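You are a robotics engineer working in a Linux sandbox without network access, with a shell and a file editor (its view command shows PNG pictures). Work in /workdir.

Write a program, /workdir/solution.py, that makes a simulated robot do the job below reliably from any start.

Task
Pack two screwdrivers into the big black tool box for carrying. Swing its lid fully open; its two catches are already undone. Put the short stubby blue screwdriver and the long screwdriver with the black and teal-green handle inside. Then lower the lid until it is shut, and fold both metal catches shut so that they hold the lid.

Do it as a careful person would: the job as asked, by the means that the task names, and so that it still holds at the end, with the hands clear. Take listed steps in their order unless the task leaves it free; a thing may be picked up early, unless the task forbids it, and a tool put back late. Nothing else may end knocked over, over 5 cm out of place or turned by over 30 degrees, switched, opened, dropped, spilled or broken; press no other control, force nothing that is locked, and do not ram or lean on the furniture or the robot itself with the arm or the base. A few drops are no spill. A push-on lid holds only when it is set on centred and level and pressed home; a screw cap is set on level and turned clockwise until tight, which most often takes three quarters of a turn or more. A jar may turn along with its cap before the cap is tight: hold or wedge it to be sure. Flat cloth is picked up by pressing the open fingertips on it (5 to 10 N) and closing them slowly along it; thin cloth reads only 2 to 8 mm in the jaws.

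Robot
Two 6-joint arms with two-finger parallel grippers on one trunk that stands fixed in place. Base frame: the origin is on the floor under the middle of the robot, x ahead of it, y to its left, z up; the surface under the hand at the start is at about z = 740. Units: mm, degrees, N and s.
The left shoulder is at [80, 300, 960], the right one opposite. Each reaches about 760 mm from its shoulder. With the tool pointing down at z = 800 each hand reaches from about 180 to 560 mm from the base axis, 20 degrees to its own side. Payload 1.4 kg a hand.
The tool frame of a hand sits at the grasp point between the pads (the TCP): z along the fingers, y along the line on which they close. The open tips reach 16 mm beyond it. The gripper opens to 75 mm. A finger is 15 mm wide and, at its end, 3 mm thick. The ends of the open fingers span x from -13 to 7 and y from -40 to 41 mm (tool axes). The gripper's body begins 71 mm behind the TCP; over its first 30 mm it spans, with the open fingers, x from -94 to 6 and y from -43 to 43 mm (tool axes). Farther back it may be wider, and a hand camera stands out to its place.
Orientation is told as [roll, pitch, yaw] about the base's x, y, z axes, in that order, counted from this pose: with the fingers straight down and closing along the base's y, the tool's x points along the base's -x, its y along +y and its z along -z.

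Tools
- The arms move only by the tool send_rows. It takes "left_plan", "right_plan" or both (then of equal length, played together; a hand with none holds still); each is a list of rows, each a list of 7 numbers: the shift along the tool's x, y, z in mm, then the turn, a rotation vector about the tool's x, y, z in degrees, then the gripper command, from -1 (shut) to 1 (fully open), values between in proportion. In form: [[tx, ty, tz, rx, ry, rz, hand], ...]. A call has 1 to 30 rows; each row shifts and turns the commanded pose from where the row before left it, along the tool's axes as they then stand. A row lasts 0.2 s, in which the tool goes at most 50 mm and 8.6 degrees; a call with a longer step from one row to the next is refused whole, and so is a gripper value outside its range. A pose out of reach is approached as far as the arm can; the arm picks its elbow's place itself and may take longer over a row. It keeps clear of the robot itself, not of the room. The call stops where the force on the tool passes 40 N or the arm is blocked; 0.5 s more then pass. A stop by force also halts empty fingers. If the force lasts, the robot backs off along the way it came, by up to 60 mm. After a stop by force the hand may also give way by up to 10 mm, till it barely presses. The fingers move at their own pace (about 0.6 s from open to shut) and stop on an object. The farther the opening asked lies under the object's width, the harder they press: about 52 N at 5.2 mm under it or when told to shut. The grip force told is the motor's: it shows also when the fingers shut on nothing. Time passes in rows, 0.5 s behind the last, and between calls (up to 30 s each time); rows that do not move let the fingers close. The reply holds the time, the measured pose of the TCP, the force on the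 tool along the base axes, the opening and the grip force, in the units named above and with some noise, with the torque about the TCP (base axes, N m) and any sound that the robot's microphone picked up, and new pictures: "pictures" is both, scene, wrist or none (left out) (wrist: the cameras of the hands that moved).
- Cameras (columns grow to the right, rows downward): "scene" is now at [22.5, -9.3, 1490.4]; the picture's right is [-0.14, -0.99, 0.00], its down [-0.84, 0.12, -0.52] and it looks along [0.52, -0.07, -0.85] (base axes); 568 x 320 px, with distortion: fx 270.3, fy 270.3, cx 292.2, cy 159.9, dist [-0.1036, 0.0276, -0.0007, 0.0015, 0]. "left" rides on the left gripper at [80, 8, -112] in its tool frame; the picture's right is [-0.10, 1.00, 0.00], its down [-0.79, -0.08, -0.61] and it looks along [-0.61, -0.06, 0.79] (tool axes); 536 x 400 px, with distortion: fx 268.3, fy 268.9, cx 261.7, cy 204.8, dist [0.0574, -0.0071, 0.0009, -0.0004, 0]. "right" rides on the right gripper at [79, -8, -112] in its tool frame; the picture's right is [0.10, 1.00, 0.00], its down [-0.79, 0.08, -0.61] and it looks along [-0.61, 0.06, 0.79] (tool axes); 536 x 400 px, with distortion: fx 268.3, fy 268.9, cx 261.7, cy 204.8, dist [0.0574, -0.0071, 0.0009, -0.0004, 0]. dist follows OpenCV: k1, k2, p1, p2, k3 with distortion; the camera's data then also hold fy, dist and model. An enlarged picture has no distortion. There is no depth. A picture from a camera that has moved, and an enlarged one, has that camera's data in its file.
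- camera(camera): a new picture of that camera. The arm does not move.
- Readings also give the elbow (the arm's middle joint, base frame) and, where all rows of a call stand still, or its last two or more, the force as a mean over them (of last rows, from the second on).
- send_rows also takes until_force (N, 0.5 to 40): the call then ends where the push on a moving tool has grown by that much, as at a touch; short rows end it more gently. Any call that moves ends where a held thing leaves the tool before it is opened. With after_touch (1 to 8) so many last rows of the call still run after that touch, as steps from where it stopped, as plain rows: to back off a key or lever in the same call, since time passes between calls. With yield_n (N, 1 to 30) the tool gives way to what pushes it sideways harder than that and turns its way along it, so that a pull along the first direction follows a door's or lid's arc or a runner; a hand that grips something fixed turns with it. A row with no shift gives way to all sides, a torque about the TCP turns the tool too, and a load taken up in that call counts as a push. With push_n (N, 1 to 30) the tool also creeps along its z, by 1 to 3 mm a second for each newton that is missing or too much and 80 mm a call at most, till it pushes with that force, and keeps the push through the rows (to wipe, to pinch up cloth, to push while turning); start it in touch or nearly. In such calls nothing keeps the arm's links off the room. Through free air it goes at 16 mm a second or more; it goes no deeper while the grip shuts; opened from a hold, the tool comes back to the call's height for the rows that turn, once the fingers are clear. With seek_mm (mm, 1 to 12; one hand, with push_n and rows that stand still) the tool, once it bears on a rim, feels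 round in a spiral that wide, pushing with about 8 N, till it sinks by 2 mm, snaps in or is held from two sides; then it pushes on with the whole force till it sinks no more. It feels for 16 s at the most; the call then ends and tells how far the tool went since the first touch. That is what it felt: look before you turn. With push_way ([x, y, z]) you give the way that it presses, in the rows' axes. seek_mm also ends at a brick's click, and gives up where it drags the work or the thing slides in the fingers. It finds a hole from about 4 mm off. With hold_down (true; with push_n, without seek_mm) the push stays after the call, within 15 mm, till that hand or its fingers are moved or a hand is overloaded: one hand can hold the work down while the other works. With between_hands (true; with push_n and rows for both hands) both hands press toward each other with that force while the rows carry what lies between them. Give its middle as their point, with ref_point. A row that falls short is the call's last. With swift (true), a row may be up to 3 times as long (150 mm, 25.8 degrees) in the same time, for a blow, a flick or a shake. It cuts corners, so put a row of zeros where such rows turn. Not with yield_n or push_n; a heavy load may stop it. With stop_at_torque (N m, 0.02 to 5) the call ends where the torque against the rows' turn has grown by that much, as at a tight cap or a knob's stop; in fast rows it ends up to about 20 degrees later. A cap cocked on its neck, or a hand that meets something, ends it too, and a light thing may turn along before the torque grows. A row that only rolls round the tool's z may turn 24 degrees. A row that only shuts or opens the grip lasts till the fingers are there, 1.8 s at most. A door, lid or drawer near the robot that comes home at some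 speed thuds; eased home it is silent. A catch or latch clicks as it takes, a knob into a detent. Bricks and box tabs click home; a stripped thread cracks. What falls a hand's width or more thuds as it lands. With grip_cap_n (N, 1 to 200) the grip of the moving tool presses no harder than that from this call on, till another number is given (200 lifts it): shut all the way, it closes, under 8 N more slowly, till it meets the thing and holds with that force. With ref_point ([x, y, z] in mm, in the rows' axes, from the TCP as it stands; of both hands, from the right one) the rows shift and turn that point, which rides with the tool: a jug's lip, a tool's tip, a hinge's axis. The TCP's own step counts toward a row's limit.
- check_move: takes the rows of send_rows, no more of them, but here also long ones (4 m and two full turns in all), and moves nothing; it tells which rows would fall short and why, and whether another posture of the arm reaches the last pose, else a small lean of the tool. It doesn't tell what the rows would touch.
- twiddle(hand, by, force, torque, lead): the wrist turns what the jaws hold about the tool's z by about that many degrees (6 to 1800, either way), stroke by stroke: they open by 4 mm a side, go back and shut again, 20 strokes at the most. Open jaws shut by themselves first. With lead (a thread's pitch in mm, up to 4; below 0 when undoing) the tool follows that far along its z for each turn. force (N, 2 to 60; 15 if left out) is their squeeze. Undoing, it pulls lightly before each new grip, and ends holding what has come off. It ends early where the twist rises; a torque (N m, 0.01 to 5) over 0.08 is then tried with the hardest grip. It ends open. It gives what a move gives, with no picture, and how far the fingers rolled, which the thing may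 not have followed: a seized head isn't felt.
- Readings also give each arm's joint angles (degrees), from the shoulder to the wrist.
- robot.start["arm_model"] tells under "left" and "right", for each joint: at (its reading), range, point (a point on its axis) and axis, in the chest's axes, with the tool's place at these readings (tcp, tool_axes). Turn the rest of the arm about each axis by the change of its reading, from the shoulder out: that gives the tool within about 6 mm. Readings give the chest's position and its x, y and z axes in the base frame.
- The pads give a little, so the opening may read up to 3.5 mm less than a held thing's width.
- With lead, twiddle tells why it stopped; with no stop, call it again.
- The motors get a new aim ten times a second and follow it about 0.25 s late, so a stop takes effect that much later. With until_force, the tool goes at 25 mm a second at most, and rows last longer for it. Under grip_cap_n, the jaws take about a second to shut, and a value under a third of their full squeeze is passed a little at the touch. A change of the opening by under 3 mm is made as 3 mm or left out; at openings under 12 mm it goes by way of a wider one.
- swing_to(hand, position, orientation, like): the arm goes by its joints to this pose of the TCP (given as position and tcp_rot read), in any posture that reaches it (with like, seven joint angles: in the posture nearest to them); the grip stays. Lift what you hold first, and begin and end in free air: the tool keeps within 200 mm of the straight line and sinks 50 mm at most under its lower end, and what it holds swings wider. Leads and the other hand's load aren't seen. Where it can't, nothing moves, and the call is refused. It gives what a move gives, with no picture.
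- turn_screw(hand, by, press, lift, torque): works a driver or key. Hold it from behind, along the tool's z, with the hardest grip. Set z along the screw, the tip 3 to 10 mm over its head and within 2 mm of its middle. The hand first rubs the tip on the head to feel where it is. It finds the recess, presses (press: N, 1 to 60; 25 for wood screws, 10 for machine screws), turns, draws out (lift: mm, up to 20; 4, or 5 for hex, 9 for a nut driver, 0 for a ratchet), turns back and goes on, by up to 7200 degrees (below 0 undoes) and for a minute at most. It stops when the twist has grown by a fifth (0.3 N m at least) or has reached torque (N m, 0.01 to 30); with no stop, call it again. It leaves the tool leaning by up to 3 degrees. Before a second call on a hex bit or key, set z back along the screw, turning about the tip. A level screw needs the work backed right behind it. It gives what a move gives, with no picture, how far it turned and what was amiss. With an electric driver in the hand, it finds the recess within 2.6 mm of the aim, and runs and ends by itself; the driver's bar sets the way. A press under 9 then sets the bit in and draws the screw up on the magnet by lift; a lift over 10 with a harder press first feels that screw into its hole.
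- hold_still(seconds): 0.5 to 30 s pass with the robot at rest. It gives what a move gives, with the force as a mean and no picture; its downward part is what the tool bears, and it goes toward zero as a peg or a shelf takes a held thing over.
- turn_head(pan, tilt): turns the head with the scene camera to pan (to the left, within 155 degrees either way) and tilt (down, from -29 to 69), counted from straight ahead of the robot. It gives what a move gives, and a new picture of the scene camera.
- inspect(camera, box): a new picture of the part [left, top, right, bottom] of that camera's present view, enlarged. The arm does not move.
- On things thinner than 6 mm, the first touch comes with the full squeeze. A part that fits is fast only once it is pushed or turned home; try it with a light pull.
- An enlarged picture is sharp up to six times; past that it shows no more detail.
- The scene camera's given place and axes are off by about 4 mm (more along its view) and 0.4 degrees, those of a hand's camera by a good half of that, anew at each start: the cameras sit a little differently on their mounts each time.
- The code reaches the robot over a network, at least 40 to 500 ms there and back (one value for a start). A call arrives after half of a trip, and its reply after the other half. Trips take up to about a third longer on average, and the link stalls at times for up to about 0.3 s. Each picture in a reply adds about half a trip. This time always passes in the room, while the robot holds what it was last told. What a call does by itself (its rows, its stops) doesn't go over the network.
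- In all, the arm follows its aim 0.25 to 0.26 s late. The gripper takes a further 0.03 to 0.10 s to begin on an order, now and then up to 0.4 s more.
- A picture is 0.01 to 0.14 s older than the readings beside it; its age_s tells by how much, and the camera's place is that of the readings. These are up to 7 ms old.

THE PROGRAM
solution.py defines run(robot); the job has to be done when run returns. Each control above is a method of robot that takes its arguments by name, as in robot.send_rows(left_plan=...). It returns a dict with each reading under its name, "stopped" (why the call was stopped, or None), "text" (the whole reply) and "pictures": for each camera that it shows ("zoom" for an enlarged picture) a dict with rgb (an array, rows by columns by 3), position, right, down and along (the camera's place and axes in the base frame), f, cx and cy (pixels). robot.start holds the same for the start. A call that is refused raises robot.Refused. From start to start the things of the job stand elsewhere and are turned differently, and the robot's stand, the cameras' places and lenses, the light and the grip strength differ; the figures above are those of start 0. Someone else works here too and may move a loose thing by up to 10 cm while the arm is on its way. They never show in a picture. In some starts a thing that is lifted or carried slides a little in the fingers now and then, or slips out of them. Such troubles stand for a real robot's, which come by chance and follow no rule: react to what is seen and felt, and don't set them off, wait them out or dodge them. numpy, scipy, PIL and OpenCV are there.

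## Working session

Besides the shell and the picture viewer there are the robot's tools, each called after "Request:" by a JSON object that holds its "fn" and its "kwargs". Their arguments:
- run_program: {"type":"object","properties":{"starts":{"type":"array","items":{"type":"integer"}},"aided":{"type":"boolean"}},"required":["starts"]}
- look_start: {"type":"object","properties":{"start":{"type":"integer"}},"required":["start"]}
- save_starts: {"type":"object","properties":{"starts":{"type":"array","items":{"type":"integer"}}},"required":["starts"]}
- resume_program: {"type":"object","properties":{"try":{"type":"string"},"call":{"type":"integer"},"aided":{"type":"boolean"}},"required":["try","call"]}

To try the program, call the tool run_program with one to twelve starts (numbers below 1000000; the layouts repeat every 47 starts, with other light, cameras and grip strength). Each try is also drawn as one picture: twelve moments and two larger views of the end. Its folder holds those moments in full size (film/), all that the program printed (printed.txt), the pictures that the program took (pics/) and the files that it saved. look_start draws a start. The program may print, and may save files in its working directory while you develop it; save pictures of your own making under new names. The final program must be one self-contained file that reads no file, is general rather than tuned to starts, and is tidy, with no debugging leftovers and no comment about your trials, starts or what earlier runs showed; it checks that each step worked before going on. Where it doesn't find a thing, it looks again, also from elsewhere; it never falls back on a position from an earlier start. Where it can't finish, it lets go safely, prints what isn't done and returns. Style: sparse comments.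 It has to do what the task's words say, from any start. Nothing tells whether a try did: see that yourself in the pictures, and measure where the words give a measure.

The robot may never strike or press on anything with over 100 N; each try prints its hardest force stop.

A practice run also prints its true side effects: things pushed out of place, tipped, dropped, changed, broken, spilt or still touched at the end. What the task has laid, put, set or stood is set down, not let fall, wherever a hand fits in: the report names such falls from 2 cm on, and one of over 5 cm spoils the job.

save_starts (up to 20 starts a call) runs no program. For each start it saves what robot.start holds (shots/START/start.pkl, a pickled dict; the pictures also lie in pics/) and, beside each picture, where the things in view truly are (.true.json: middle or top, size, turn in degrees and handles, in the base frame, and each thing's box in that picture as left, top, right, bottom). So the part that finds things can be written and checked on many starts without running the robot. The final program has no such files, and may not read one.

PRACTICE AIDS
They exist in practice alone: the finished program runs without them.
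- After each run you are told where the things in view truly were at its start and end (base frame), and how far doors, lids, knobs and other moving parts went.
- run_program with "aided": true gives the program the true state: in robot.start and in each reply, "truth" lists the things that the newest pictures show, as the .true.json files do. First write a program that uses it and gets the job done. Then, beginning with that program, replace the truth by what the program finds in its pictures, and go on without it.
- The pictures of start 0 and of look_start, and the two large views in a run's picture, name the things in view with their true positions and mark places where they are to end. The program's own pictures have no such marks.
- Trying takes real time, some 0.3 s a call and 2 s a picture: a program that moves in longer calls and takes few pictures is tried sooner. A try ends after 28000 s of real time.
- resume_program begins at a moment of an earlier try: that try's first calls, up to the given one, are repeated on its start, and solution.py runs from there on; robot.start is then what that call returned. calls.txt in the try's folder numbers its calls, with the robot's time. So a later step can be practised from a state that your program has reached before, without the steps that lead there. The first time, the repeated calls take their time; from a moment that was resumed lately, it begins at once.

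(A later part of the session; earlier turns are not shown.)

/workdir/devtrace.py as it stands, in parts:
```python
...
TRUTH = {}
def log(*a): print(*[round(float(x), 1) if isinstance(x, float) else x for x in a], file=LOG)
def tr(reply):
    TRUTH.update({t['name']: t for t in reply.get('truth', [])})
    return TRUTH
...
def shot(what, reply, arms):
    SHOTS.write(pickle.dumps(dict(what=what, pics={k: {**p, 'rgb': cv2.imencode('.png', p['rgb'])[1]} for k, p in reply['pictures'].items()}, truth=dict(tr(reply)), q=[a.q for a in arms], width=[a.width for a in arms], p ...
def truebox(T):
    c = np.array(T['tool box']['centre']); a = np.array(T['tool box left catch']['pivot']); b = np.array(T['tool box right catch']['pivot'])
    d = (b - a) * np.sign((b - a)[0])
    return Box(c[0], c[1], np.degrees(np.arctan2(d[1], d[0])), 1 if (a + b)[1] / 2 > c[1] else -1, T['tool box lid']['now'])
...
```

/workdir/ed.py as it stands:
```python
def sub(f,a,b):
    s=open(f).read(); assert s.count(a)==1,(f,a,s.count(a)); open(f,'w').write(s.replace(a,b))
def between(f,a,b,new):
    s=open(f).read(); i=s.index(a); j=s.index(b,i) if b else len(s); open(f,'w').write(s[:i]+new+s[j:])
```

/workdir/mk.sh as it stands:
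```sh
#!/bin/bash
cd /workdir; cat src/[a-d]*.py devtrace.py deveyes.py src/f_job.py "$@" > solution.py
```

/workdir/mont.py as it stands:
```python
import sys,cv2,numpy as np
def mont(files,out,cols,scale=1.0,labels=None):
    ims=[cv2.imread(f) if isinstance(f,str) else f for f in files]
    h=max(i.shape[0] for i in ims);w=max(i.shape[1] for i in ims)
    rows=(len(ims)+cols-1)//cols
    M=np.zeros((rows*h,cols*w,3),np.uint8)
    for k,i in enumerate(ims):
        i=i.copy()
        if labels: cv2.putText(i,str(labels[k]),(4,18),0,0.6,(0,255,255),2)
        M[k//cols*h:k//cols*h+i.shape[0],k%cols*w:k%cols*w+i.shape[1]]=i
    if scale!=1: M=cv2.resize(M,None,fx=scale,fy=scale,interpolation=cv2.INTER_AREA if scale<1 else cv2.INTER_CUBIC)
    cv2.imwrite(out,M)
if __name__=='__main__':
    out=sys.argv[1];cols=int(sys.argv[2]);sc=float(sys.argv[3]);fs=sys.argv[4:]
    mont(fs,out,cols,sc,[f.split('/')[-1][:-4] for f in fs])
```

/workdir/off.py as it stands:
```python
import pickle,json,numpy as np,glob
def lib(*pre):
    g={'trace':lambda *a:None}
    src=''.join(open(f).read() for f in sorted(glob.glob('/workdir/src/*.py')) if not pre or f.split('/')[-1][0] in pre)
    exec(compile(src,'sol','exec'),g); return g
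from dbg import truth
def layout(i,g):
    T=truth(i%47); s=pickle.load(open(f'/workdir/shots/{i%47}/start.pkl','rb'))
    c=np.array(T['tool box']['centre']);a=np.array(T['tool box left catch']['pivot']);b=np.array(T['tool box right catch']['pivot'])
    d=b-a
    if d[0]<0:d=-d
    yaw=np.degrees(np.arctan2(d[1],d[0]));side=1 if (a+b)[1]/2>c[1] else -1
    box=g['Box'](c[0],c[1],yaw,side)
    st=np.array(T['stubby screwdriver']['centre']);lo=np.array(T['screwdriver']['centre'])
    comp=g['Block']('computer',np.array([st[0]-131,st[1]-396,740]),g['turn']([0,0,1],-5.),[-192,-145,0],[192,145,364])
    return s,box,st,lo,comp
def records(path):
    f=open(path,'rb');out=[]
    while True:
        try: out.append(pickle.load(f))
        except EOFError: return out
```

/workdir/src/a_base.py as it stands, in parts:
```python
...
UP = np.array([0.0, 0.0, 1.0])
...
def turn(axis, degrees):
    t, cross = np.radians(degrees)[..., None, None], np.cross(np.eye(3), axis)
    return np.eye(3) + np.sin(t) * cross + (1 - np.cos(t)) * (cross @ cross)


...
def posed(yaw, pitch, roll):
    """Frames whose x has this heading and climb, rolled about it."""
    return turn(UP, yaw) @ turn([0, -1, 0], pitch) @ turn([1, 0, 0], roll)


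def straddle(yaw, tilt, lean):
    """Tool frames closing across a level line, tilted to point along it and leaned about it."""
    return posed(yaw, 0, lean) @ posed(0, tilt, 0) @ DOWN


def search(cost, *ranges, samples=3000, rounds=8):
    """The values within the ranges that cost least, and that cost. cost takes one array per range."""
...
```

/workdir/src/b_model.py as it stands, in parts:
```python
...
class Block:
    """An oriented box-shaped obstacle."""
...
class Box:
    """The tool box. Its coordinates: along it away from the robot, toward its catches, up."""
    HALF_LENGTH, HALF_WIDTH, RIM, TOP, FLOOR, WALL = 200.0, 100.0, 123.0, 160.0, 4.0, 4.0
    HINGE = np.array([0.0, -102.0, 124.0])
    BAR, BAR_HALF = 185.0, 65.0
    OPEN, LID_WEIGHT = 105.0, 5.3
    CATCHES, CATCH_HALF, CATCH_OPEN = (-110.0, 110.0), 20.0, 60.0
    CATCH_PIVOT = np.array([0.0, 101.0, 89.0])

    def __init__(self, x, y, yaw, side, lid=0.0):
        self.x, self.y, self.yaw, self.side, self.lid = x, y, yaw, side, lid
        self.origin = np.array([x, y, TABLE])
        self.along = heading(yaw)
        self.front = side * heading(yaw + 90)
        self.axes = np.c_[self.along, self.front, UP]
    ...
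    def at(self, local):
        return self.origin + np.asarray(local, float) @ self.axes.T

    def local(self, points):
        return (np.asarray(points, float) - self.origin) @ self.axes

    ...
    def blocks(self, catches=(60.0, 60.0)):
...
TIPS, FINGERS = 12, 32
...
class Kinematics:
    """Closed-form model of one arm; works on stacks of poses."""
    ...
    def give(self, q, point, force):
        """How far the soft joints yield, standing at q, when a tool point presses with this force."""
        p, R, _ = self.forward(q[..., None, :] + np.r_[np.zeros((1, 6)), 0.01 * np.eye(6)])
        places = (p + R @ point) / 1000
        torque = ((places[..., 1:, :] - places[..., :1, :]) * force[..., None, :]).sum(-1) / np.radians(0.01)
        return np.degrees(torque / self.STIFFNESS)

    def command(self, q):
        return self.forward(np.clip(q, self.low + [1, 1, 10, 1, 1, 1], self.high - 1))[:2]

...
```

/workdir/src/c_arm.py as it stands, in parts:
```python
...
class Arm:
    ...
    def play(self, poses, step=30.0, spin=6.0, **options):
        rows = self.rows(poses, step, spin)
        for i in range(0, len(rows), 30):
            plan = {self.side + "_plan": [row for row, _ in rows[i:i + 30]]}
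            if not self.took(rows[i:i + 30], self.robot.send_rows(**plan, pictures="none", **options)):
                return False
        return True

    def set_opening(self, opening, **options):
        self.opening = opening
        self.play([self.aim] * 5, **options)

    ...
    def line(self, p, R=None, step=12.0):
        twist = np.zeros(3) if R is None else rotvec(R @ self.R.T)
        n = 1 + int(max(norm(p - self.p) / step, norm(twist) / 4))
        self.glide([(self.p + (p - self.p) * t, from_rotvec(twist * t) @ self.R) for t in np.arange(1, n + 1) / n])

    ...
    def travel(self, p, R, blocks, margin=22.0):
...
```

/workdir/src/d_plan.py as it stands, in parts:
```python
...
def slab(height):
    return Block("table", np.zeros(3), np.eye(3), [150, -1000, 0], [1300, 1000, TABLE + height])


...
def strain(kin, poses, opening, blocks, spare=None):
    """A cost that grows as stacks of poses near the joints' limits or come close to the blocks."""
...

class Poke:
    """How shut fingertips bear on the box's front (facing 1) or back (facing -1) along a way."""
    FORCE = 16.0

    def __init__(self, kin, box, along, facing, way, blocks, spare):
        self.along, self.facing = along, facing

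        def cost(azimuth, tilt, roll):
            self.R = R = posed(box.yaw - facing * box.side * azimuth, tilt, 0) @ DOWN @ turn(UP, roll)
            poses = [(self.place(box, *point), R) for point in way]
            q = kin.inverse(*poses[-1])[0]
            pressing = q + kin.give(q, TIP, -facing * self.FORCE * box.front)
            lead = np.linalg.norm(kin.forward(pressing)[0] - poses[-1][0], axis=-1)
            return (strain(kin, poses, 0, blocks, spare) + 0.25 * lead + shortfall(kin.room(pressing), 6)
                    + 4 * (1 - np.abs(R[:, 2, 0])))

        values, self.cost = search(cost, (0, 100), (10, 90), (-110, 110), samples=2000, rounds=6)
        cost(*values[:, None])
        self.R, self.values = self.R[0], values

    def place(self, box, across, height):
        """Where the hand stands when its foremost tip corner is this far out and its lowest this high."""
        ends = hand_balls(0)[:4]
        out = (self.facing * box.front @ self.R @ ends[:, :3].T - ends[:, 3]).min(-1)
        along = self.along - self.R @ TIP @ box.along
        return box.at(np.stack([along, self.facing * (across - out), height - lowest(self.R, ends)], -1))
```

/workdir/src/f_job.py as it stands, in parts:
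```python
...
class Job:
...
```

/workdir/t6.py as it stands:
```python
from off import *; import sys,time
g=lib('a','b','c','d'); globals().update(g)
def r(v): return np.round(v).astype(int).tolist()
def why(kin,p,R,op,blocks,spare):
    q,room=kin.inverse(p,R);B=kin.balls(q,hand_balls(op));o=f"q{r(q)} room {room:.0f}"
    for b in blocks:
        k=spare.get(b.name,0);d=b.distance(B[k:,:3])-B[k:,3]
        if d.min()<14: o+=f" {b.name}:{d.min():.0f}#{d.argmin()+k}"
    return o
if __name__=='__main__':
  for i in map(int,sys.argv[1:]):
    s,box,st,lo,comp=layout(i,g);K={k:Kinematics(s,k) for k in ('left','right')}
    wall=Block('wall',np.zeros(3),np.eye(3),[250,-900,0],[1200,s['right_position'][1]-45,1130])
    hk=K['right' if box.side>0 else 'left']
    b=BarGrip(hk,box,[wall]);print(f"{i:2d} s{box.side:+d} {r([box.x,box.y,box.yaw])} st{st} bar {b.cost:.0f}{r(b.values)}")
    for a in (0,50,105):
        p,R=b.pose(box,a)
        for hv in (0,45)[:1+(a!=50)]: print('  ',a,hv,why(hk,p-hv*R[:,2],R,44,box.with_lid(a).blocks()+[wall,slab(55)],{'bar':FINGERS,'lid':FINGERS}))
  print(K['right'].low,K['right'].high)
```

```bash
cd /workdir; grep -n "" runs/019_start10/calls.txt | sed -n '1,22p' | cut -d: -f2 | tr '\n' ';'; cat >> src/d_plan.py <<'E'


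class Pinch:
    """How the open jaws sit astride the lid's edge: one tip on the lid's top, the other on a catch."""
    SLOPE, FACE, HEIGHT = 36.0, 113.0, 124.0
    OPENING = (Box.TOP - HEIGHT) / np.sin(np.radians(SLOPE))

    def __init__(self, kin, box, k, blocks):
        self.k = k
        spare = {"lid": FINGERS, "body": TIPS, f"catch{k}": FINGERS}

        def cost(*values):
            self.values = values
            p, R, hover = self.pose(box)
            return (strain(kin, [(p, R), (hover, R)], self.OPENING, blocks, spare) + 0.02 * values[1] ** 2
                    + 0.03 * values[2] ** 2 + 0.001 * values[0] ** 2)

        self.values, self.cost = search(cost, (-20, 55), (-15, 15), (-9, 9), (0, 1), samples=1000, rounds=5)

    def pose(self, box):
        tilt, skew, shift, flip = self.values
        R = posed(box.yaw, 0, -box.side * self.SLOPE) @ straddle(skew, tilt, 0) @ turn(UP, 180.0 * (flip > 0.5))
        inward = -box.axes @ [0, np.sin(np.radians(self.SLOPE)), np.cos(np.radians(self.SLOPE))]
        way = np.sign(R[..., 1] @ box.front)
        corner = np.where(R[..., 0] @ inward > 0, 7.0, -13.0)
        self.tips = [np.stack(np.broadcast_arrays(corner, s * way * self.OPENING / 2, 16.0), -1) for s in (-1, 1)]
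        on_lid, on_catch = (np.einsum("...ij,...j", R, tip) for tip in self.tips)
        p = box.at(np.stack([Box.CATCHES[self.k] + shift - on_catch @ box.along, self.FACE - on_catch @ box.front,
                             Box.TOP - on_lid[..., 2]], -1))
        return p, R, p - 35 * inward
E
cat > t9.py <<'E'
from t6 import *
for i in map(int,sys.argv[1:]):
    s,box,st,lo,comp=layout(i,g);K={k:Kinematics(s,k) for k in ('left','right')}
    wall=Block('wall',np.zeros(3),np.eye(3),[250,-900,0],[1200,st[1]-242,1130])
    ck=K['left' if box.side>0 else 'right'];out=f"{i:2d} s{box.side:+d} {r([box.x,box.y,box.yaw])}"
    for k in (0,1):
        bl=box.blocks((4,4))+[wall,slab(55)]
        P=Pinch(ck,box,k,bl);p,R,hv=P.pose(box)
        out+=f" | {P.cost:.0f} {r(P.values)}"
        if k: out+=why(ck,p,R,P.OPENING,bl,{"lid": FINGERS, "body": TIPS, f"catch{k}": FINGERS})
    print(out,flush=True)
E
OMP_NUM_THREADS=1 python t9.py 0 2 3 4 8 9 10 11 12 16 22 23 27 30 38 39 43 45
```

```text
1 1.2 s turn_head;2 1.3 s inspect;3 1.4 s inspect;4 5.1 s send_rows;5 7.1 s send_rows;6 11.3 s send_rows;7 14.5 s send_rows;8 16.2 s send_rows;9 20.7 s send_rows;10 26.2 s send_rows;11 26.3 s inspect;12 26.4 s camera;13 28.2 s send_rows;14 32.0 s send_rows;15 32.0 s camera;16 33.2 s send_rows;17 34.5 s send_rows;18 35.7 s send_rows;19 36.9 s send_rows;20 39.5 s send_rows;21 40.8 s send_rows;22 42.8 s send_rows; 0 s-1 [629, 80, 0] | 0 [8, 0, 0, 0] | 23 [47, 15, -9, 0]q[17, 74, 28, 15, 18, 30] room 2 lip:8#51
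 2 s-1 [621, 107, -10] | 0 [0, 0, 0, 0] | 8 [42, 14, -5, 0]q[21, 66, 41, 14, 9, 36] room 7
 3 s+1 [688, 71, -6] | 1 [24, 0, 0, 0] | 908 [55, 10, -9, 1]q[-11, 78, 25, 20, -9, 142] room -24 lid:-19#42 bar:11#31 lip:-12#28 body:-8#30
 4 s+1 [631, 40, -6] | 0 [11, 0, 0, 0] | 31 [50, -15, -9, 0]q[-6, 70, 37, 12, -33, -22] room 5 lip:4#51
 8 s-1 [636, 33, -4] | 0 [0, 0, 0, 0] | 13 [45, 15, -9, 0]q[13, 68, 39, 13, 20, 29] room 6 lip:13#51
 9 s+1 [684, 14, 3] | 0 [14, 0, 0, 0] | 62 [55, -15, -9, 0]q[-8, 76, 29, 6, -20, -30] room 2 lid:6#51 lip:-1#51 body:7#51 catch0:10#51
10 s+1 [640, 95, -2] | 0 [11, 0, 0, 0] | 27 [49, -15, -9, 0]q[0, 69, 38, 14, -35, -20] room 6 lip:6#51
11 s+1 [651, 81, 5] | 0 [6, 0, 0, 0] | 15 [46, -15, -9, 0]q[-1, 66, 42, 14, -29, -23] room 8 lip:11#51
12 s-1 [623, 31, 1] | 0 [6, 0, 0, 0] | 17 [46, 15, -9, 0]q[12, 68, 38, 13, 24, 26] room 6 lip:10#51
16 s+1 [631, 123, 3] | 0 [5, 0, 0, 0] | 11 [44, -14, -9, 0]q[3, 63, 46, 16, -34, -19] room 11 lip:13#51
22 s-1 [547, 137, 0] | 0 [0, 0, 0, 0] | 3 [39, 9, -1, 0]q[25, 63, 43, 20, 13, 36] room 9
23 s-1 [631, -16, 1] | 0 [7, 0, 0, 0] | 17 [46, 15, -9, 0]q[8, 67, 40, 13, 28, 24] room 7 lip:10#51
27 s+1 [595, 67, 1] | 0 [0, 0, 0, 0] | 4 [40, -10, -2, 0]q[-3, 60, 49, 20, -29, -22] room 12
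30 s+1 [629, 36, 3] | 0 [0, 0, 0, 0] | 10 [43, -14, -8, 0]q[-6, 64, 44, 15, -27, -25] room 9
38 s-1 [640, 36, -7] | 0 [-1, 0, 0, 0] | 10 [43, 15, -7, 0]q[13, 67, 40, 14, 18, 30] room 7
39 s-1 [545, 149, -1] | 0 [0, 0, 0, 0] | 4 [40, 9, -1, 0]q[26, 63, 44, 18, 11, 37] room 9
43 s+1 [521, 50, 11] | 0 [0, 0, 0, 0] | 0 [18, 0, 0, 0]q[-4, 55, 50, 46, -28, -28] room 13
45 s-1 [599, 112, 11] | 0 [13, 0, 0, 0] | 55 [54, 15, -9, 0]q[21, 75, 30, 7, 22, 29] room 3 lid:8#51 lip:-1#51 body:9#51 catch0:11#51
```

```bash
cd /workdir; cat > x.py <<'E'
def run(robot):
    job = Job(robot); T = tr(robot.start); tr(robot.camera(camera='scene'))
    box = job.box = truebox(TRUTH); job.wall = Block("wall", np.zeros(3), np.eye(3), [230, -1000, 0], [1300, -332, 1130])
    job.front_arm, job.back_arm = A, B = (job.left, job.right)[::box.side]
    A.opening = B.opening = 0
    A.line(A.p + 35 * box.front); B.line(B.p - 40 * box.front)
    k = 0; job.catches = [4, 60]
    P = Pinch(A.kin, box, k, box.blocks(job.catches) + [job.wall, slab(55)])
    log(P.values, P.cost)
    p, R, hover = P.pose(box)
    A.set_opening(P.OPENING)
    job.travel(A, hover, R)
    def tips(): return [box.local(A.p + A.R @ (t * [1, A.width / P.OPENING, 1])).round() for t in P.tips]
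    A.line(p - 8 * UP, R, 5); log('tips', tips())
    shot('a', robot.camera(camera=A.side), [A])
    q = A.q
    push = A.kin.give(q, P.tips[0], -9 * UP) + A.kin.give(q, P.tips[1], -3 * box.front)
    A.play([A.kin.command(q + push)] * 2, 12); log('tips', tips())
    for cap in (12, 20, 30, 40, 200):
        A.set_opening(0, grip_cap_n=cap); log(cap, 'tips', tips(), A.reply[A.side + '_finger_force'])
        shot('a', robot.camera(camera=A.side), [A])
        if A.clicks: break
E
./mk.sh x.py
```

```text
(no output)
```

Request:
{"fn": "resume_program", "kwargs": {"try": "runs/019_start10", "call": 15, "aided": true}}

```text
start 10: the program ran to its end; ended at 59 s after 20 calls; force stops 0; side effects: tool box lid is still touched; picture: runs/021_start10/film.png
truly, at the start (base frame, mm): tool box lid middle [640.0, 100.0, 896.0], turned to -0.0 degrees (shut 0.0, open 105.0); stubby screwdriver middle [660.0, -90.0, 755.0], turned 90.0 degrees; tool box middle [640.0, 95.0, 801.0], turned 178.0 degrees; screwdriver middle [526.0, -177.0, 756.0], turned 94.0 degrees; tool box left catch middle [755.0, 217.0, 835.0], turned to 60.0 degrees (shut 0.0, open 60.0); tool box right catch middle [535.0, 226.0, 835.0], turned to 60.0 degrees (shut 0.0, open 60.0); dusting brush middle [455.0, 370.0, 748.0], turned -178.0 degrees; washer middle [490.0, -225.0, 741.0], turned 90.0 degrees; washer bag middle [498.0, -260.0, 748.0]; washer middle [501.0, -237.0, 741.0], turned 90.0 degrees; warranty leaflet middle [435.0, -101.0, 740.0], its own corners [[481.0, -163.0, 740.0], [478.0, -38.0, 740.0], [388.0, -40.0, 740.0], [391.0, -165.0, 741.0]], 100% lying open; sponge middle [420.0, 470.0, 756.0]; fan connector middle [552.0, -285.0, 743.0],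 turned 173.0 degrees; fan lead middle [583.0, -222.0, 742.0]; computer middle [529.0, -486.0, 922.0], turned 85.0 degrees; case fan rotor middle [642.0, -257.0, 753.0], turned to -0.0 degrees (shut 0.0, open 360.0)
truly, at the end (base frame, mm): tool box lid middle [641.0, 95.0, 896.0], turned to -0.0 degrees (shut 0.0, open 105.0); stubby screwdriver middle [660.0, -90.0, 755.0], turned 90.0 degrees; tool box middle [641.0, 90.0, 801.0], turned 178.0 degrees; screwdriver middle [526.0, -177.0, 756.0], turned 94.0 degrees; tool box left catch middle [754.0, 215.0, 835.0], turned to 60.0 degrees (shut 0.0, open 60.0); tool box right catch middle [534.0, 204.0, 853.0], turned to 4.2 degrees (shut 0.0, open 60.0); warranty leaflet middle [435.0, -101.0, 740.0], its own corners [[481.0, -163.0, 740.0], [478.0, -38.0, 740.0], [388.0, -40.0, 740.0], [391.0, -165.0, 741.0]], 100% lying open; washer bag middle [498.0, -260.0, 748.0]; dusting brush middle [455.0, 370.0, 748.0], turned -178.0 degrees; case fan middle [642.0, -257.0, 752.0], turned 118.0 degrees; drive dock middle [656.0, 400.0, 773.0], turned 90.0 degrees; sponge middle [420.0, 470.0, 756.0]; block battery middle [825.0, -99.0, 753.0], turned 90.0 degrees; speed dial middle [836.0, -146.0, 777.0], turned to 0.0 degrees (shut 0.0, open 270.0); fan tester middle [825.0, -148.0, 758.0], turned 90.0 degrees; dock cord middle [574.0, 537.0, 746.0]
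truly, parts that move: tool box lid turns from 0 (shut) to 105 (open) degrees: -0 at the start, -0 to -0 on the way, -0 at the end; tool box left catch turns from 0 (shut) to 60 (open) degrees: 60 at the start, 60 to 60 on the way, 60 at the end; tool box right catch turns from 0 (shut) to 60 (open) degrees: 60 at the start, 4.1 to 60 on the way, 4.2 at the end; case fan rotor turns from 0 (shut) to 360 (open) degrees: -0 at the start, -0 to -0 on the way, -0 at the end; speed dial turns from 0 (shut) to 270 (open) degrees: 0 at the start, 0 to 0 on the way, 0 at the end
```

```bash
cd /workdir; cut -c1-200 runs/021_start10/log.txt; cd runs/021_start10/pics; python /workdir/mont.py /workdir/v/m.png 3 0.7 $(ls *left.png | tail -6)
```

```text
  l t33.5 p[532 260 878] lag[-1 -8  9] F[-5 -4  1] w0.0 box [640.0, 95.0] 178.0 -0.0 60.0 4.2 
  r t35.1 p[519 -55 868] lag[ 1  3 -9] F[ 3  2 -2] w0.0 box [640.0, 95.0] 178.0 -0.0 60.0 4.2 
[11.1  0.3 -0.2  0.4] 0.1
  l t37.3 p[533 260 878] lag[-1 -8  9] F[-1 -1  0] w61.1 box [640.0, 95.0] 178.0 -0.0 60.0 4.2 
  l t40.5 p[538 212 934] lag[-1 -6 14] F[-2  0  1] w61.1 box [640.0, 95.0] 178.0 -0.0 60.0 4.2 
  l t41.5 p[536 215 924] lag[-1 -9 14] F[-4  0 -1] w61.1 box [640.0, 95.0] 178.0 -0.0 60.0 4.2 
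  l t42.4 p[536 215 923] lag[ -1 -10  13] F[-6  0 -2] w61.1 box [640.0, 95.0] 178.0 -0.0 60.0 4.2 
  l t44.8 p[535 197 906] lag[-2  0 18] F[8 5 6] w61.1 box [640.0, 95.0] 178.0 -0.0 60.0 4.1 
tips [array([-113.,   62.,  171.]), array([-113.,  112.,  135.])]
  l t46.1 p[534 196 905] lag[ 9 -1 34] F[3 4 8] w61.1 box [640.0, 95.0] 178.0 -0.0 60.0 4.2 
tips [array([-114.,   62.,  168.]), array([-114.,  112.,  134.])]
  l t52.5 p[530 192 901] lag[ 6 -5 30] F[-2  3  5] w36.2 box [640.0, 95.0] 178.0 -0.0 60.0 4.2 
12 tips [array([-118.,   68.,  157.]), array([-118.,   98.,  137.])] 7.9
  l t54.2 p[530 193 901] lag[ 6 -4 31] F[1 4 7] w34.6 box [640.0, 95.0] 178.0 -0.0 60.0 4.2 
20 tips [array([-118.,   69.,  157.]), array([-118.,   98.,  138.])] 15.2
  l t55.9 p[531 198 906] lag[ 6  1 35] F[5 6 8] w17.6 box [640.0, 94.0] 178.0 -0.0 60.0 4.2 
30 tips [array([-117.,   82.,  157.]), array([-117.,   96.,  147.])] 17.0
  l t57.5 p[532 201 910] lag[ 8  4 39] F[ 3  5 10] w0.0 box [641.0, 90.0] 178.0 -0.0 60.0 4.2 
40 tips [array([-116.,   92.,  156.]), array([-116.,   92.,  156.])] 34.7
  l t59.2 p[532 201 910] lag[ 8  4 39] F[ 3  6 11] w0.0 box [641.0, 90.0] 178.0 -0.0 60.0 4.2 
200 tips [array([-116.,   92.,  156.]), array([-116.,   92.,  156.])] 34.0
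```

View /workdir/v/m.png

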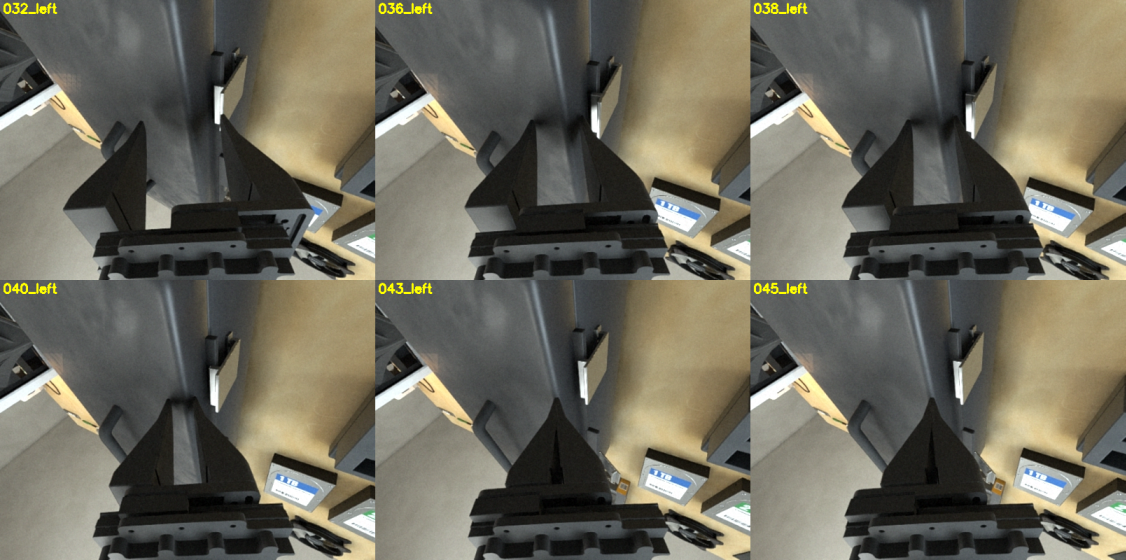

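```bash
cd /workdir; python - <<'E'
from ed import *
sub('src/d_plan.py','''    SLOPE, FACE, HEIGHT = 36.0, 113.0, 124.0
    OPENING = (Box.TOP - HEIGHT) / np.sin(np.radians(SLOPE))
''','''    SLOPE, OPENING, ACROSS = 38.0, 75.0, 68.0
''')
sub('src/d_plan.py','self.FACE - on_catch @ box.front','self.ACROSS - on_lid @ box.front')
sub('src/d_plan.py','return p, R, p - 35 * inward','return p, R, p + 30 * UP + 5 * box.front')
sub('x.py','A.line(A.p + 35 * box.front)','A.line(A.p + 50 * box.front + 20 * UP)')
sub('x.py','-9 * UP','-12 * UP')
sub('x.py','A.line(p - 8 * UP','A.line(p - 14 * UP')
sub('x.py','(12, 20, 30, 40, 200)','(12, 20, 26, 32, 40, 200)')
E
./mk.sh x.py
```

```text
(no output)
```

Request:
{"fn": "resume_program", "kwargs": {"try": "runs/019_start10", "call": 15, "aided": true}}

```text
start 10: the program ran to its end; ended at 51 s after 15 calls; force stops 0; side effects: tool box lid is still touched; tool box right is still touched; picture: runs/022_start10/film.png
truly, at the start (base frame, mm): tool box lid middle [640.0, 100.0, 896.0], turned to -0.0 degrees (shut 0.0, open 105.0); stubby screwdriver middle [660.0, -90.0, 755.0], turned 90.0 degrees; tool box middle [640.0, 95.0, 801.0], turned 178.0 degrees; screwdriver middle [526.0, -177.0, 756.0], turned 94.0 degrees; tool box left catch middle [755.0, 217.0, 835.0], turned to 60.0 degrees (shut 0.0, open 60.0); tool box right catch middle [535.0, 226.0, 835.0], turned to 60.0 degrees (shut 0.0, open 60.0); dusting brush middle [455.0, 370.0, 748.0], turned -178.0 degrees; washer middle [490.0, -225.0, 741.0], turned 90.0 degrees; washer bag middle [498.0, -260.0, 748.0]; washer middle [501.0, -237.0, 741.0], turned 90.0 degrees; warranty leaflet middle [435.0, -101.0, 740.0], its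 own corners [[481.0, -163.0, 740.0], [478.0, -38.0, 740.0], [388.0, -40.0, 740.0], [391.0, -165.0, 741.0]], 100% lying open; sponge middle [420.0, 470.0, 756.0]; fan connector middle [552.0, -285.0, 743.0], turned 173.0 degrees; fan lead middle [583.0, -222.0, 742.0]; computer middle [529.0, -486.0, 922.0], turned 85.0 degrees; case fan rotor middle [642.0, -257.0, 753.0], turned to -0.0 degrees (shut 0.0, open 360.0)
truly, at the end (base frame, mm): tool box lid middle [640.0, 100.0, 896.0], turned to -0.0 degrees (shut 0.0, open 105.0); stubby screwdriver middle [660.0, -90.0, 755.0], turned 90.0 degrees; tool box middle [640.0, 95.0, 801.0], turned 178.0 degrees; screwdriver middle [526.0, -177.0, 756.0], turned 94.0 degrees; tool box left catch middle [755.0, 217.0, 835.0], turned to 60.0 degrees (shut 0.0, open 60.0); tool box right catch middle [534.0, 208.0, 854.0], turned to -0.0 degrees (shut 0.0, open 60.0); warranty leaflet middle [435.0, -101.0, 740.0], its own corners [[481.0, -163.0, 740.0], [478.0, -38.0, 740.0], [388.0, -40.0, 740.0], [391.0, -165.0, 741.0]], 100% lying open; washer bag middle [498.0, -260.0, 748.0]; dusting brush middle [455.0, 370.0, 748.0], turned -178.0 degrees; drive dock middle [656.0, 400.0, 773.0], turned 90.0 degrees; case fan middle [642.0, -257.0, 752.0], turned 118.0 degrees; sponge middle [420.0, 470.0, 756.0]; block battery middle [825.0, -99.0, 753.0], turned 90.0 degrees; speed dial middle [836.0, -146.0, 777.0], turned to 0.0 degrees (shut 0.0, open 270.0); fan tester middle [825.0, -148.0, 758.0], turned 90.0 degrees; dock cord middle [574.0, 537.0, 746.0]
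truly, parts that move: tool box lid turns from 0 (shut) to 105 (open) degrees: -0 at the start, -0 to -0 on the way, -0 at the end; tool box left catch turns from 0 (shut) to 60 (open) degrees: 60 at the start, 60 to 60 on the way, 60 at the end; tool box right catch turns from 0 (shut) to 60 (open) degrees: 60 at the start, -0 to 60 on the way, -0 at the end; case fan rotor turns from 0 (shut) to 360 (open) degrees: -0 at the start, -0 to -0 on the way, -0 at the end; speed dial turns from 0 (shut) to 270 (open) degrees: 0 at the start, 0 to 0 on the way, 0 at the end; spray bottle trigger turns from 0 (shut) to 20 (open) degrees: -0 at the start, -0 to -0 on the way, -0 at the end
```

```bash
cd /workdir; cut -c1-200 runs/022_start10/log.txt | tail -n +6; cd runs/022_start10/pics; python /workdir/mont.py /workdir/v/m.png 3 0.7 $(ls *left.png | tail -n +2 | tail -6)
```

```text
  l t41.0 p[538 209 922] lag[ -2 -10  12] F[8 0 2] w74.9 box [640.0, 95.0] 178.0 -0.0 60.0 4.2 
  l t43.8 p[536 202 888] lag[ 0 -5 18] F[-8  0  0] w74.9 box [640.0, 95.0] 178.0 -0.0 60.0 4.2 
tips [array([-113.,   63.,  159.]), array([-112.,  121.,  111.])]
  l t45.3 p[536 202 887] lag[12 -6 49] F[ 3  5 11] w74.9 box [640.0, 95.0] 178.0 -0.0 60.0 4.2 
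tips [array([-113.,   63.,  157.]), array([-112.,  121.,  110.])]
  l t47.6 p[535 198 889] lag[ 11 -10  51] F[ 1  4 10] w64.6 box [640.0, 95.0] 178.0 -0.0 60.0 3.4 
12 tips [array([-114.,   63.,  157.]), array([-113.,  113.,  115.])] 14.2
  l t49.3 p[535 198 889] lag[ 11 -10  51] F[ 3  4 10] w64.6 box [640.0, 95.0] 178.0 -0.0 60.0 3.2 
20 tips [array([-114.,   63.,  157.]), array([-113.,  113.,  115.])] 16.0
  l t51.1 p[535 202 894] lag[12 -6 56] F[-5  3 11] w47.7 box [640.0, 95.0] 178.0 -0.0 60.0 -0.0  heard: click
26 tips [array([-113.,   73.,  156.]), array([-112.,  110.,  126.])] 16.0
```

View /workdir/v/m.png

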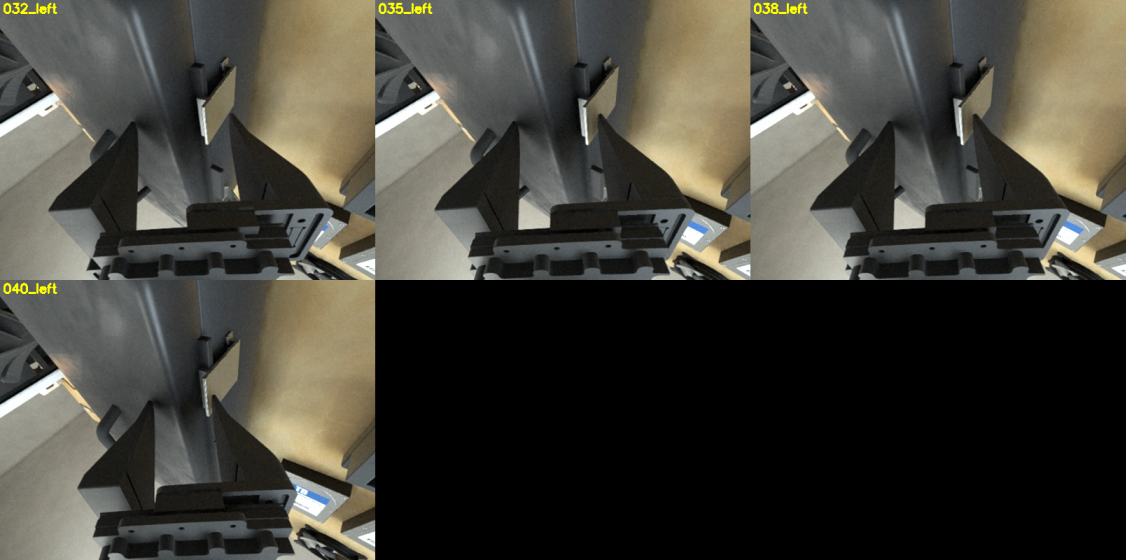

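```bash
cd /workdir; cp src/d_plan.py v/d_plan_poke.py; cp src/f_job.py v/f_job_poke.py; python - <<'E'
from ed import *
between('src/d_plan.py','class Poke:',None,'''class Pinch:
    """How a hand folds a catch up with shut fingers, then squeezes it home against the lid's top."""
    OPENING, CLEAR = 75.0, 15.0
    FOLD = [(176, 90), (142, 84), (129, 98), (120, 111), (114, 119), (140, 150)]

    def __init__(self, kin, box, k, blocks):
        self.k = k
        spare = {"lid": FINGERS, "body": TIPS, f"catch{k}": FINGERS}

        def cost(*values):
            slope, tilt, skew, shift = self.values = values
            p, R, hover = self.pose(box)
            fold = [(place, R) for place in self.fold(box)[::2]]
            return (strain(kin, [(p, R), (hover, R)], self.OPENING, blocks, spare)
                    + 0.5 * strain(kin, fold, 0, blocks, spare)
                    + 0.01 * (slope - 38) ** 2 + 0.001 * tilt ** 2 + 0.008 * skew ** 2 + 0.03 * shift ** 2)

        self.values, self.cost = search(cost, (28, 48), (-20, 58), (-22, 22), (-12, 6), samples=1000, rounds=6)

    def axes(self, box):
        slope, tilt, skew, _ = self.values
        return posed(box.yaw, 0, -box.side * slope) @ straddle(skew, tilt, 0)

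    def tips(self, box, opening):
        """The fingertips' corners that meet the lid and the catch, in the tool frame."""
        return [np.array([7.0, way * box.side * opening / 2, 16.0]) for way in (-1, 1)]

    def pose(self, box):
        R = self.axes(box)
        on_lid, on_catch = (R @ tip @ box.axes for tip in self.tips(box, self.OPENING))
        p = box.at(np.stack([Box.CATCHES[self.k] + self.values[3] - on_catch[..., 0],
                             Box.CATCH_FACE + self.CLEAR - on_catch[..., 1], Box.TOP - on_lid[..., 2]], -1))
        return p, R, p + 32 * UP + 16 * box.front

    def fold(self, box):
        tip = self.axes(box) @ self.tips(box, 0)[0]
        along = Box.CATCHES[self.k] + self.values[3]
        return [box.at(np.stack(np.broadcast_arrays(along, *point), -1)) - tip for point in self.FOLD]

    def opening_at(self, box, height):
        """The opening at which the outer fingertip has slid up the catch to this height."""
        return (Box.TOP - height) / abs(self.axes(box)[2, 1])
''')
sub('src/b_model.py','CATCHES, CATCH_HALF, CATCH_OPEN = (-110.0, 110.0), 20.0, 60.0','CATCHES, CATCH_HALF, CATCH_FACE, CATCH_OPEN = (-110.0, 110.0), 20.0, 113.0, 60.0')
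E
cat > t9.py <<'E'
from t6 import *
for i in map(int,sys.argv[1:]):
    s,box0,st,lo,comp=layout(i,g);K={k:Kinematics(s,k) for k in ('left','right')}
    wall=Block('wall',np.zeros(3),np.eye(3),[250,-900,0],[1200,st[1]-242,1130])
    ck=K['left' if box0.side>0 else 'right'];out=f"{i:2d} s{box0.side:+d} {r([box0.x,box0.y,box0.yaw])}"
    for k,pull in ((0,0),(1,0),(1,35)):
        box=Box(box0.x-pull,box0.y,box0.yaw,box0.side)
        bl=box.blocks((4,60) if k==0 else (0,4))+[wall,slab(55)]
        P=Pinch(ck,box,k,bl);p,R,hv=P.pose(box)
        out+=f" | {P.cost:.0f} {r(P.values) if k else ''}"
        if k: out+=why(ck,p,R,P.OPENING,bl,{"lid": FINGERS, "body": TIPS, f"catch{k}": FINGERS}).split(']')[1]
        if P.cost<6 and k: break
    print(out,flush=True)
E
OMP_NUM_THREADS=1 python t9.py $(seq 0 46)
```

```text
 0 s-1 [629, 80, 0] | 0  | 10 [48, 46, 12, -9] room 8 | 3 [43, 41, 11, -2] room 10
 1 s-1 [576, 88, -5] | 0  | 1 [40, 37, 2, 0] room 11
 2 s-1 [621, 107, -10] | 0  | 2 [44, 40, 7, -2] room 9
 3 s+1 [688, 71, -6] | 1  | 1573 [48, 58, -12, -12] room -17 lid:6#51 body:4#51 catch0:-4#51 | 51 [28, 58, -17, -12] room 10 lip:9#51 catch0:13#51
 4 s+1 [631, 40, -6] | 0  | 19 [30, 52, -17, -12] room 10 lip:14#51 | 6 [35, 46, -16, -5] room 14
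 5 s+1 [547, 84, 4] | 0  | 1 [39, 29, 0, 0] room 15
 6 s-1 [528, 82, 4] | 0  | 1 [39, 36, 2, 0] room 12
 7 s+1 [560, 77, 5] | 0  | 1 [39, 31, -1, 0] room 14
 8 s-1 [636, 33, -4] | 0  | 5 [47, 43, 12, -4] room 10
 9 s+1 [684, 14, 3] | 0  | 31 [46, 52, -15, -12] room 6 lip:12#51 | 8 [46, 45, -13, -8] room 10
10 s+1 [640, 95, -2] | 0  | 17 [29, 51, -17, -12] room 11 | 5 [37, 45, -15, -5] room 16
11 s+1 [651, 81, 5] | 0  | 7 [41, 46, -14, -7] room 11 | 2 [40, 41, -8, -1] room 13
12 s-1 [623, 31, 1] | 0  | 7 [47, 45, 12, -7] room 10 | 3 [42, 41, 9, -2] room 12
13 s+1 [583, 71, 0] | 0  | 2 [40, 40, -4, 0] room 14
14 s-1 [603, 24, -3] | 0  | 2 [43, 40, 5, -1] room 11
15 s+1 [520, 77, -4] | 0  | 1 [39, 31, -1, 0] room 16
16 s+1 [631, 123, 3] | 0  | 6 [36, 46, -16, -4] room 14
17 s+1 [600, -6, -7] | 0  | 8 [36, 47, -16, -7] room 11 | 3 [40, 41, -8, -2] room 12
18 s-1 [591, 47, 6] | 0  | 5 [42, 44, 14, -5] room 11
19 s+1 [570, 58, -3] | 0  | 2 [39, 40, -4, 0] room 14
20 s-1 [578, 61, 0] | 0  | 2 [40, 40, 5, 0] room 11
21 s-1 [576, 9, -1] | 0  | 2 [39, 38, 2, -1] room 13
22 s-1 [547, 137, 0] | 0  | 2 [40, 39, 2, -1] room 10
23 s-1 [631, -16, 1] | 0  | 8 [47, 45, 13, -8] room 11 | 3 [42, 41, 9, -1] room 12
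24 s+1 [549, -2, -2] | 0  | 1 [40, 35, -1, 0] room 13
25 s-1 [542, 84, 3] | 0  | 1 [39, 38, 2, -1] room 12
26 s-1 [542, 85, -1] | 0  | 1 [40, 34, 1, 0] room 12
27 s+1 [595, 67, 1] | 0  | 2 [41, 40, -4, -1] room 14
28 s-1 [576, 52, -3] | 0  | 2 [39, 38, 2, 0] room 12
29 s-1 [592, 100, 0] | 0  | 3 [46, 41, 10, -2] room 10
30 s+1 [629, 36, 3] | 0  | 4 [45, 43, -12, -3] room 12
31 s+1 [613, 1, 6] | 0  | 2 [43, 40, -3, -1] room 11
32 s+1 [603, 101, -8] | 0  | 13 [28, 50, -16, -10] room 14 | 5 [31, 44, -11, -5] room 16
33 s-1 [540, 79, -5] | 0  | 1 [37, 30, 1, -1] room 12
34 s-1 [561, 128, 4] | 0  | 3 [45, 41, 10, -2] room 11
35 s+1 [586, 66, 0] | 0  | 2 [41, 40, -4, 0] room 14
36 s-1 [628, 82, 1] | 0  | 12 [48, 47, 12, -11] room 8 | 4 [45, 42, 11, -2] room 11
37 s-1 [570, 126, -6] | 0  | 2 [41, 38, 2, 0] room 10
38 s-1 [640, 36, -7] | 0  | 4 [45, 42, 12, -1] room 10
39 s-1 [545, 149, -1] | 0  | 2 [40, 39, 2, -1] room 10
40 s-1 [589, 27, 6] | 0  | 4 [44, 43, 13, -4] room 12
41 s-1 [575, 51, 1] | 0  | 2 [41, 40, 5, -1] room 12
42 s+1 [595, 55, -9] | 0  | 10 [28, 49, -17, -8] room 14 | 3 [35, 42, -9, -2] room 15
43 s+1 [521, 50, 11] | 0  | 0 [38, 17, 0, 0] room 14
44 s-1 [587, 58, -9] | 0  | 1 [40, 34, 1, -1] room 11
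45 s-1 [599, 112, 11] | 0  | 27 [48, 51, 12, -12] room 5 lip:11#51 | 8 [48, 45, 12, -7] room 10
46 s+1 [537, 35, 6] | 0  | 1 [39, 24, -1, 0] room 14
```

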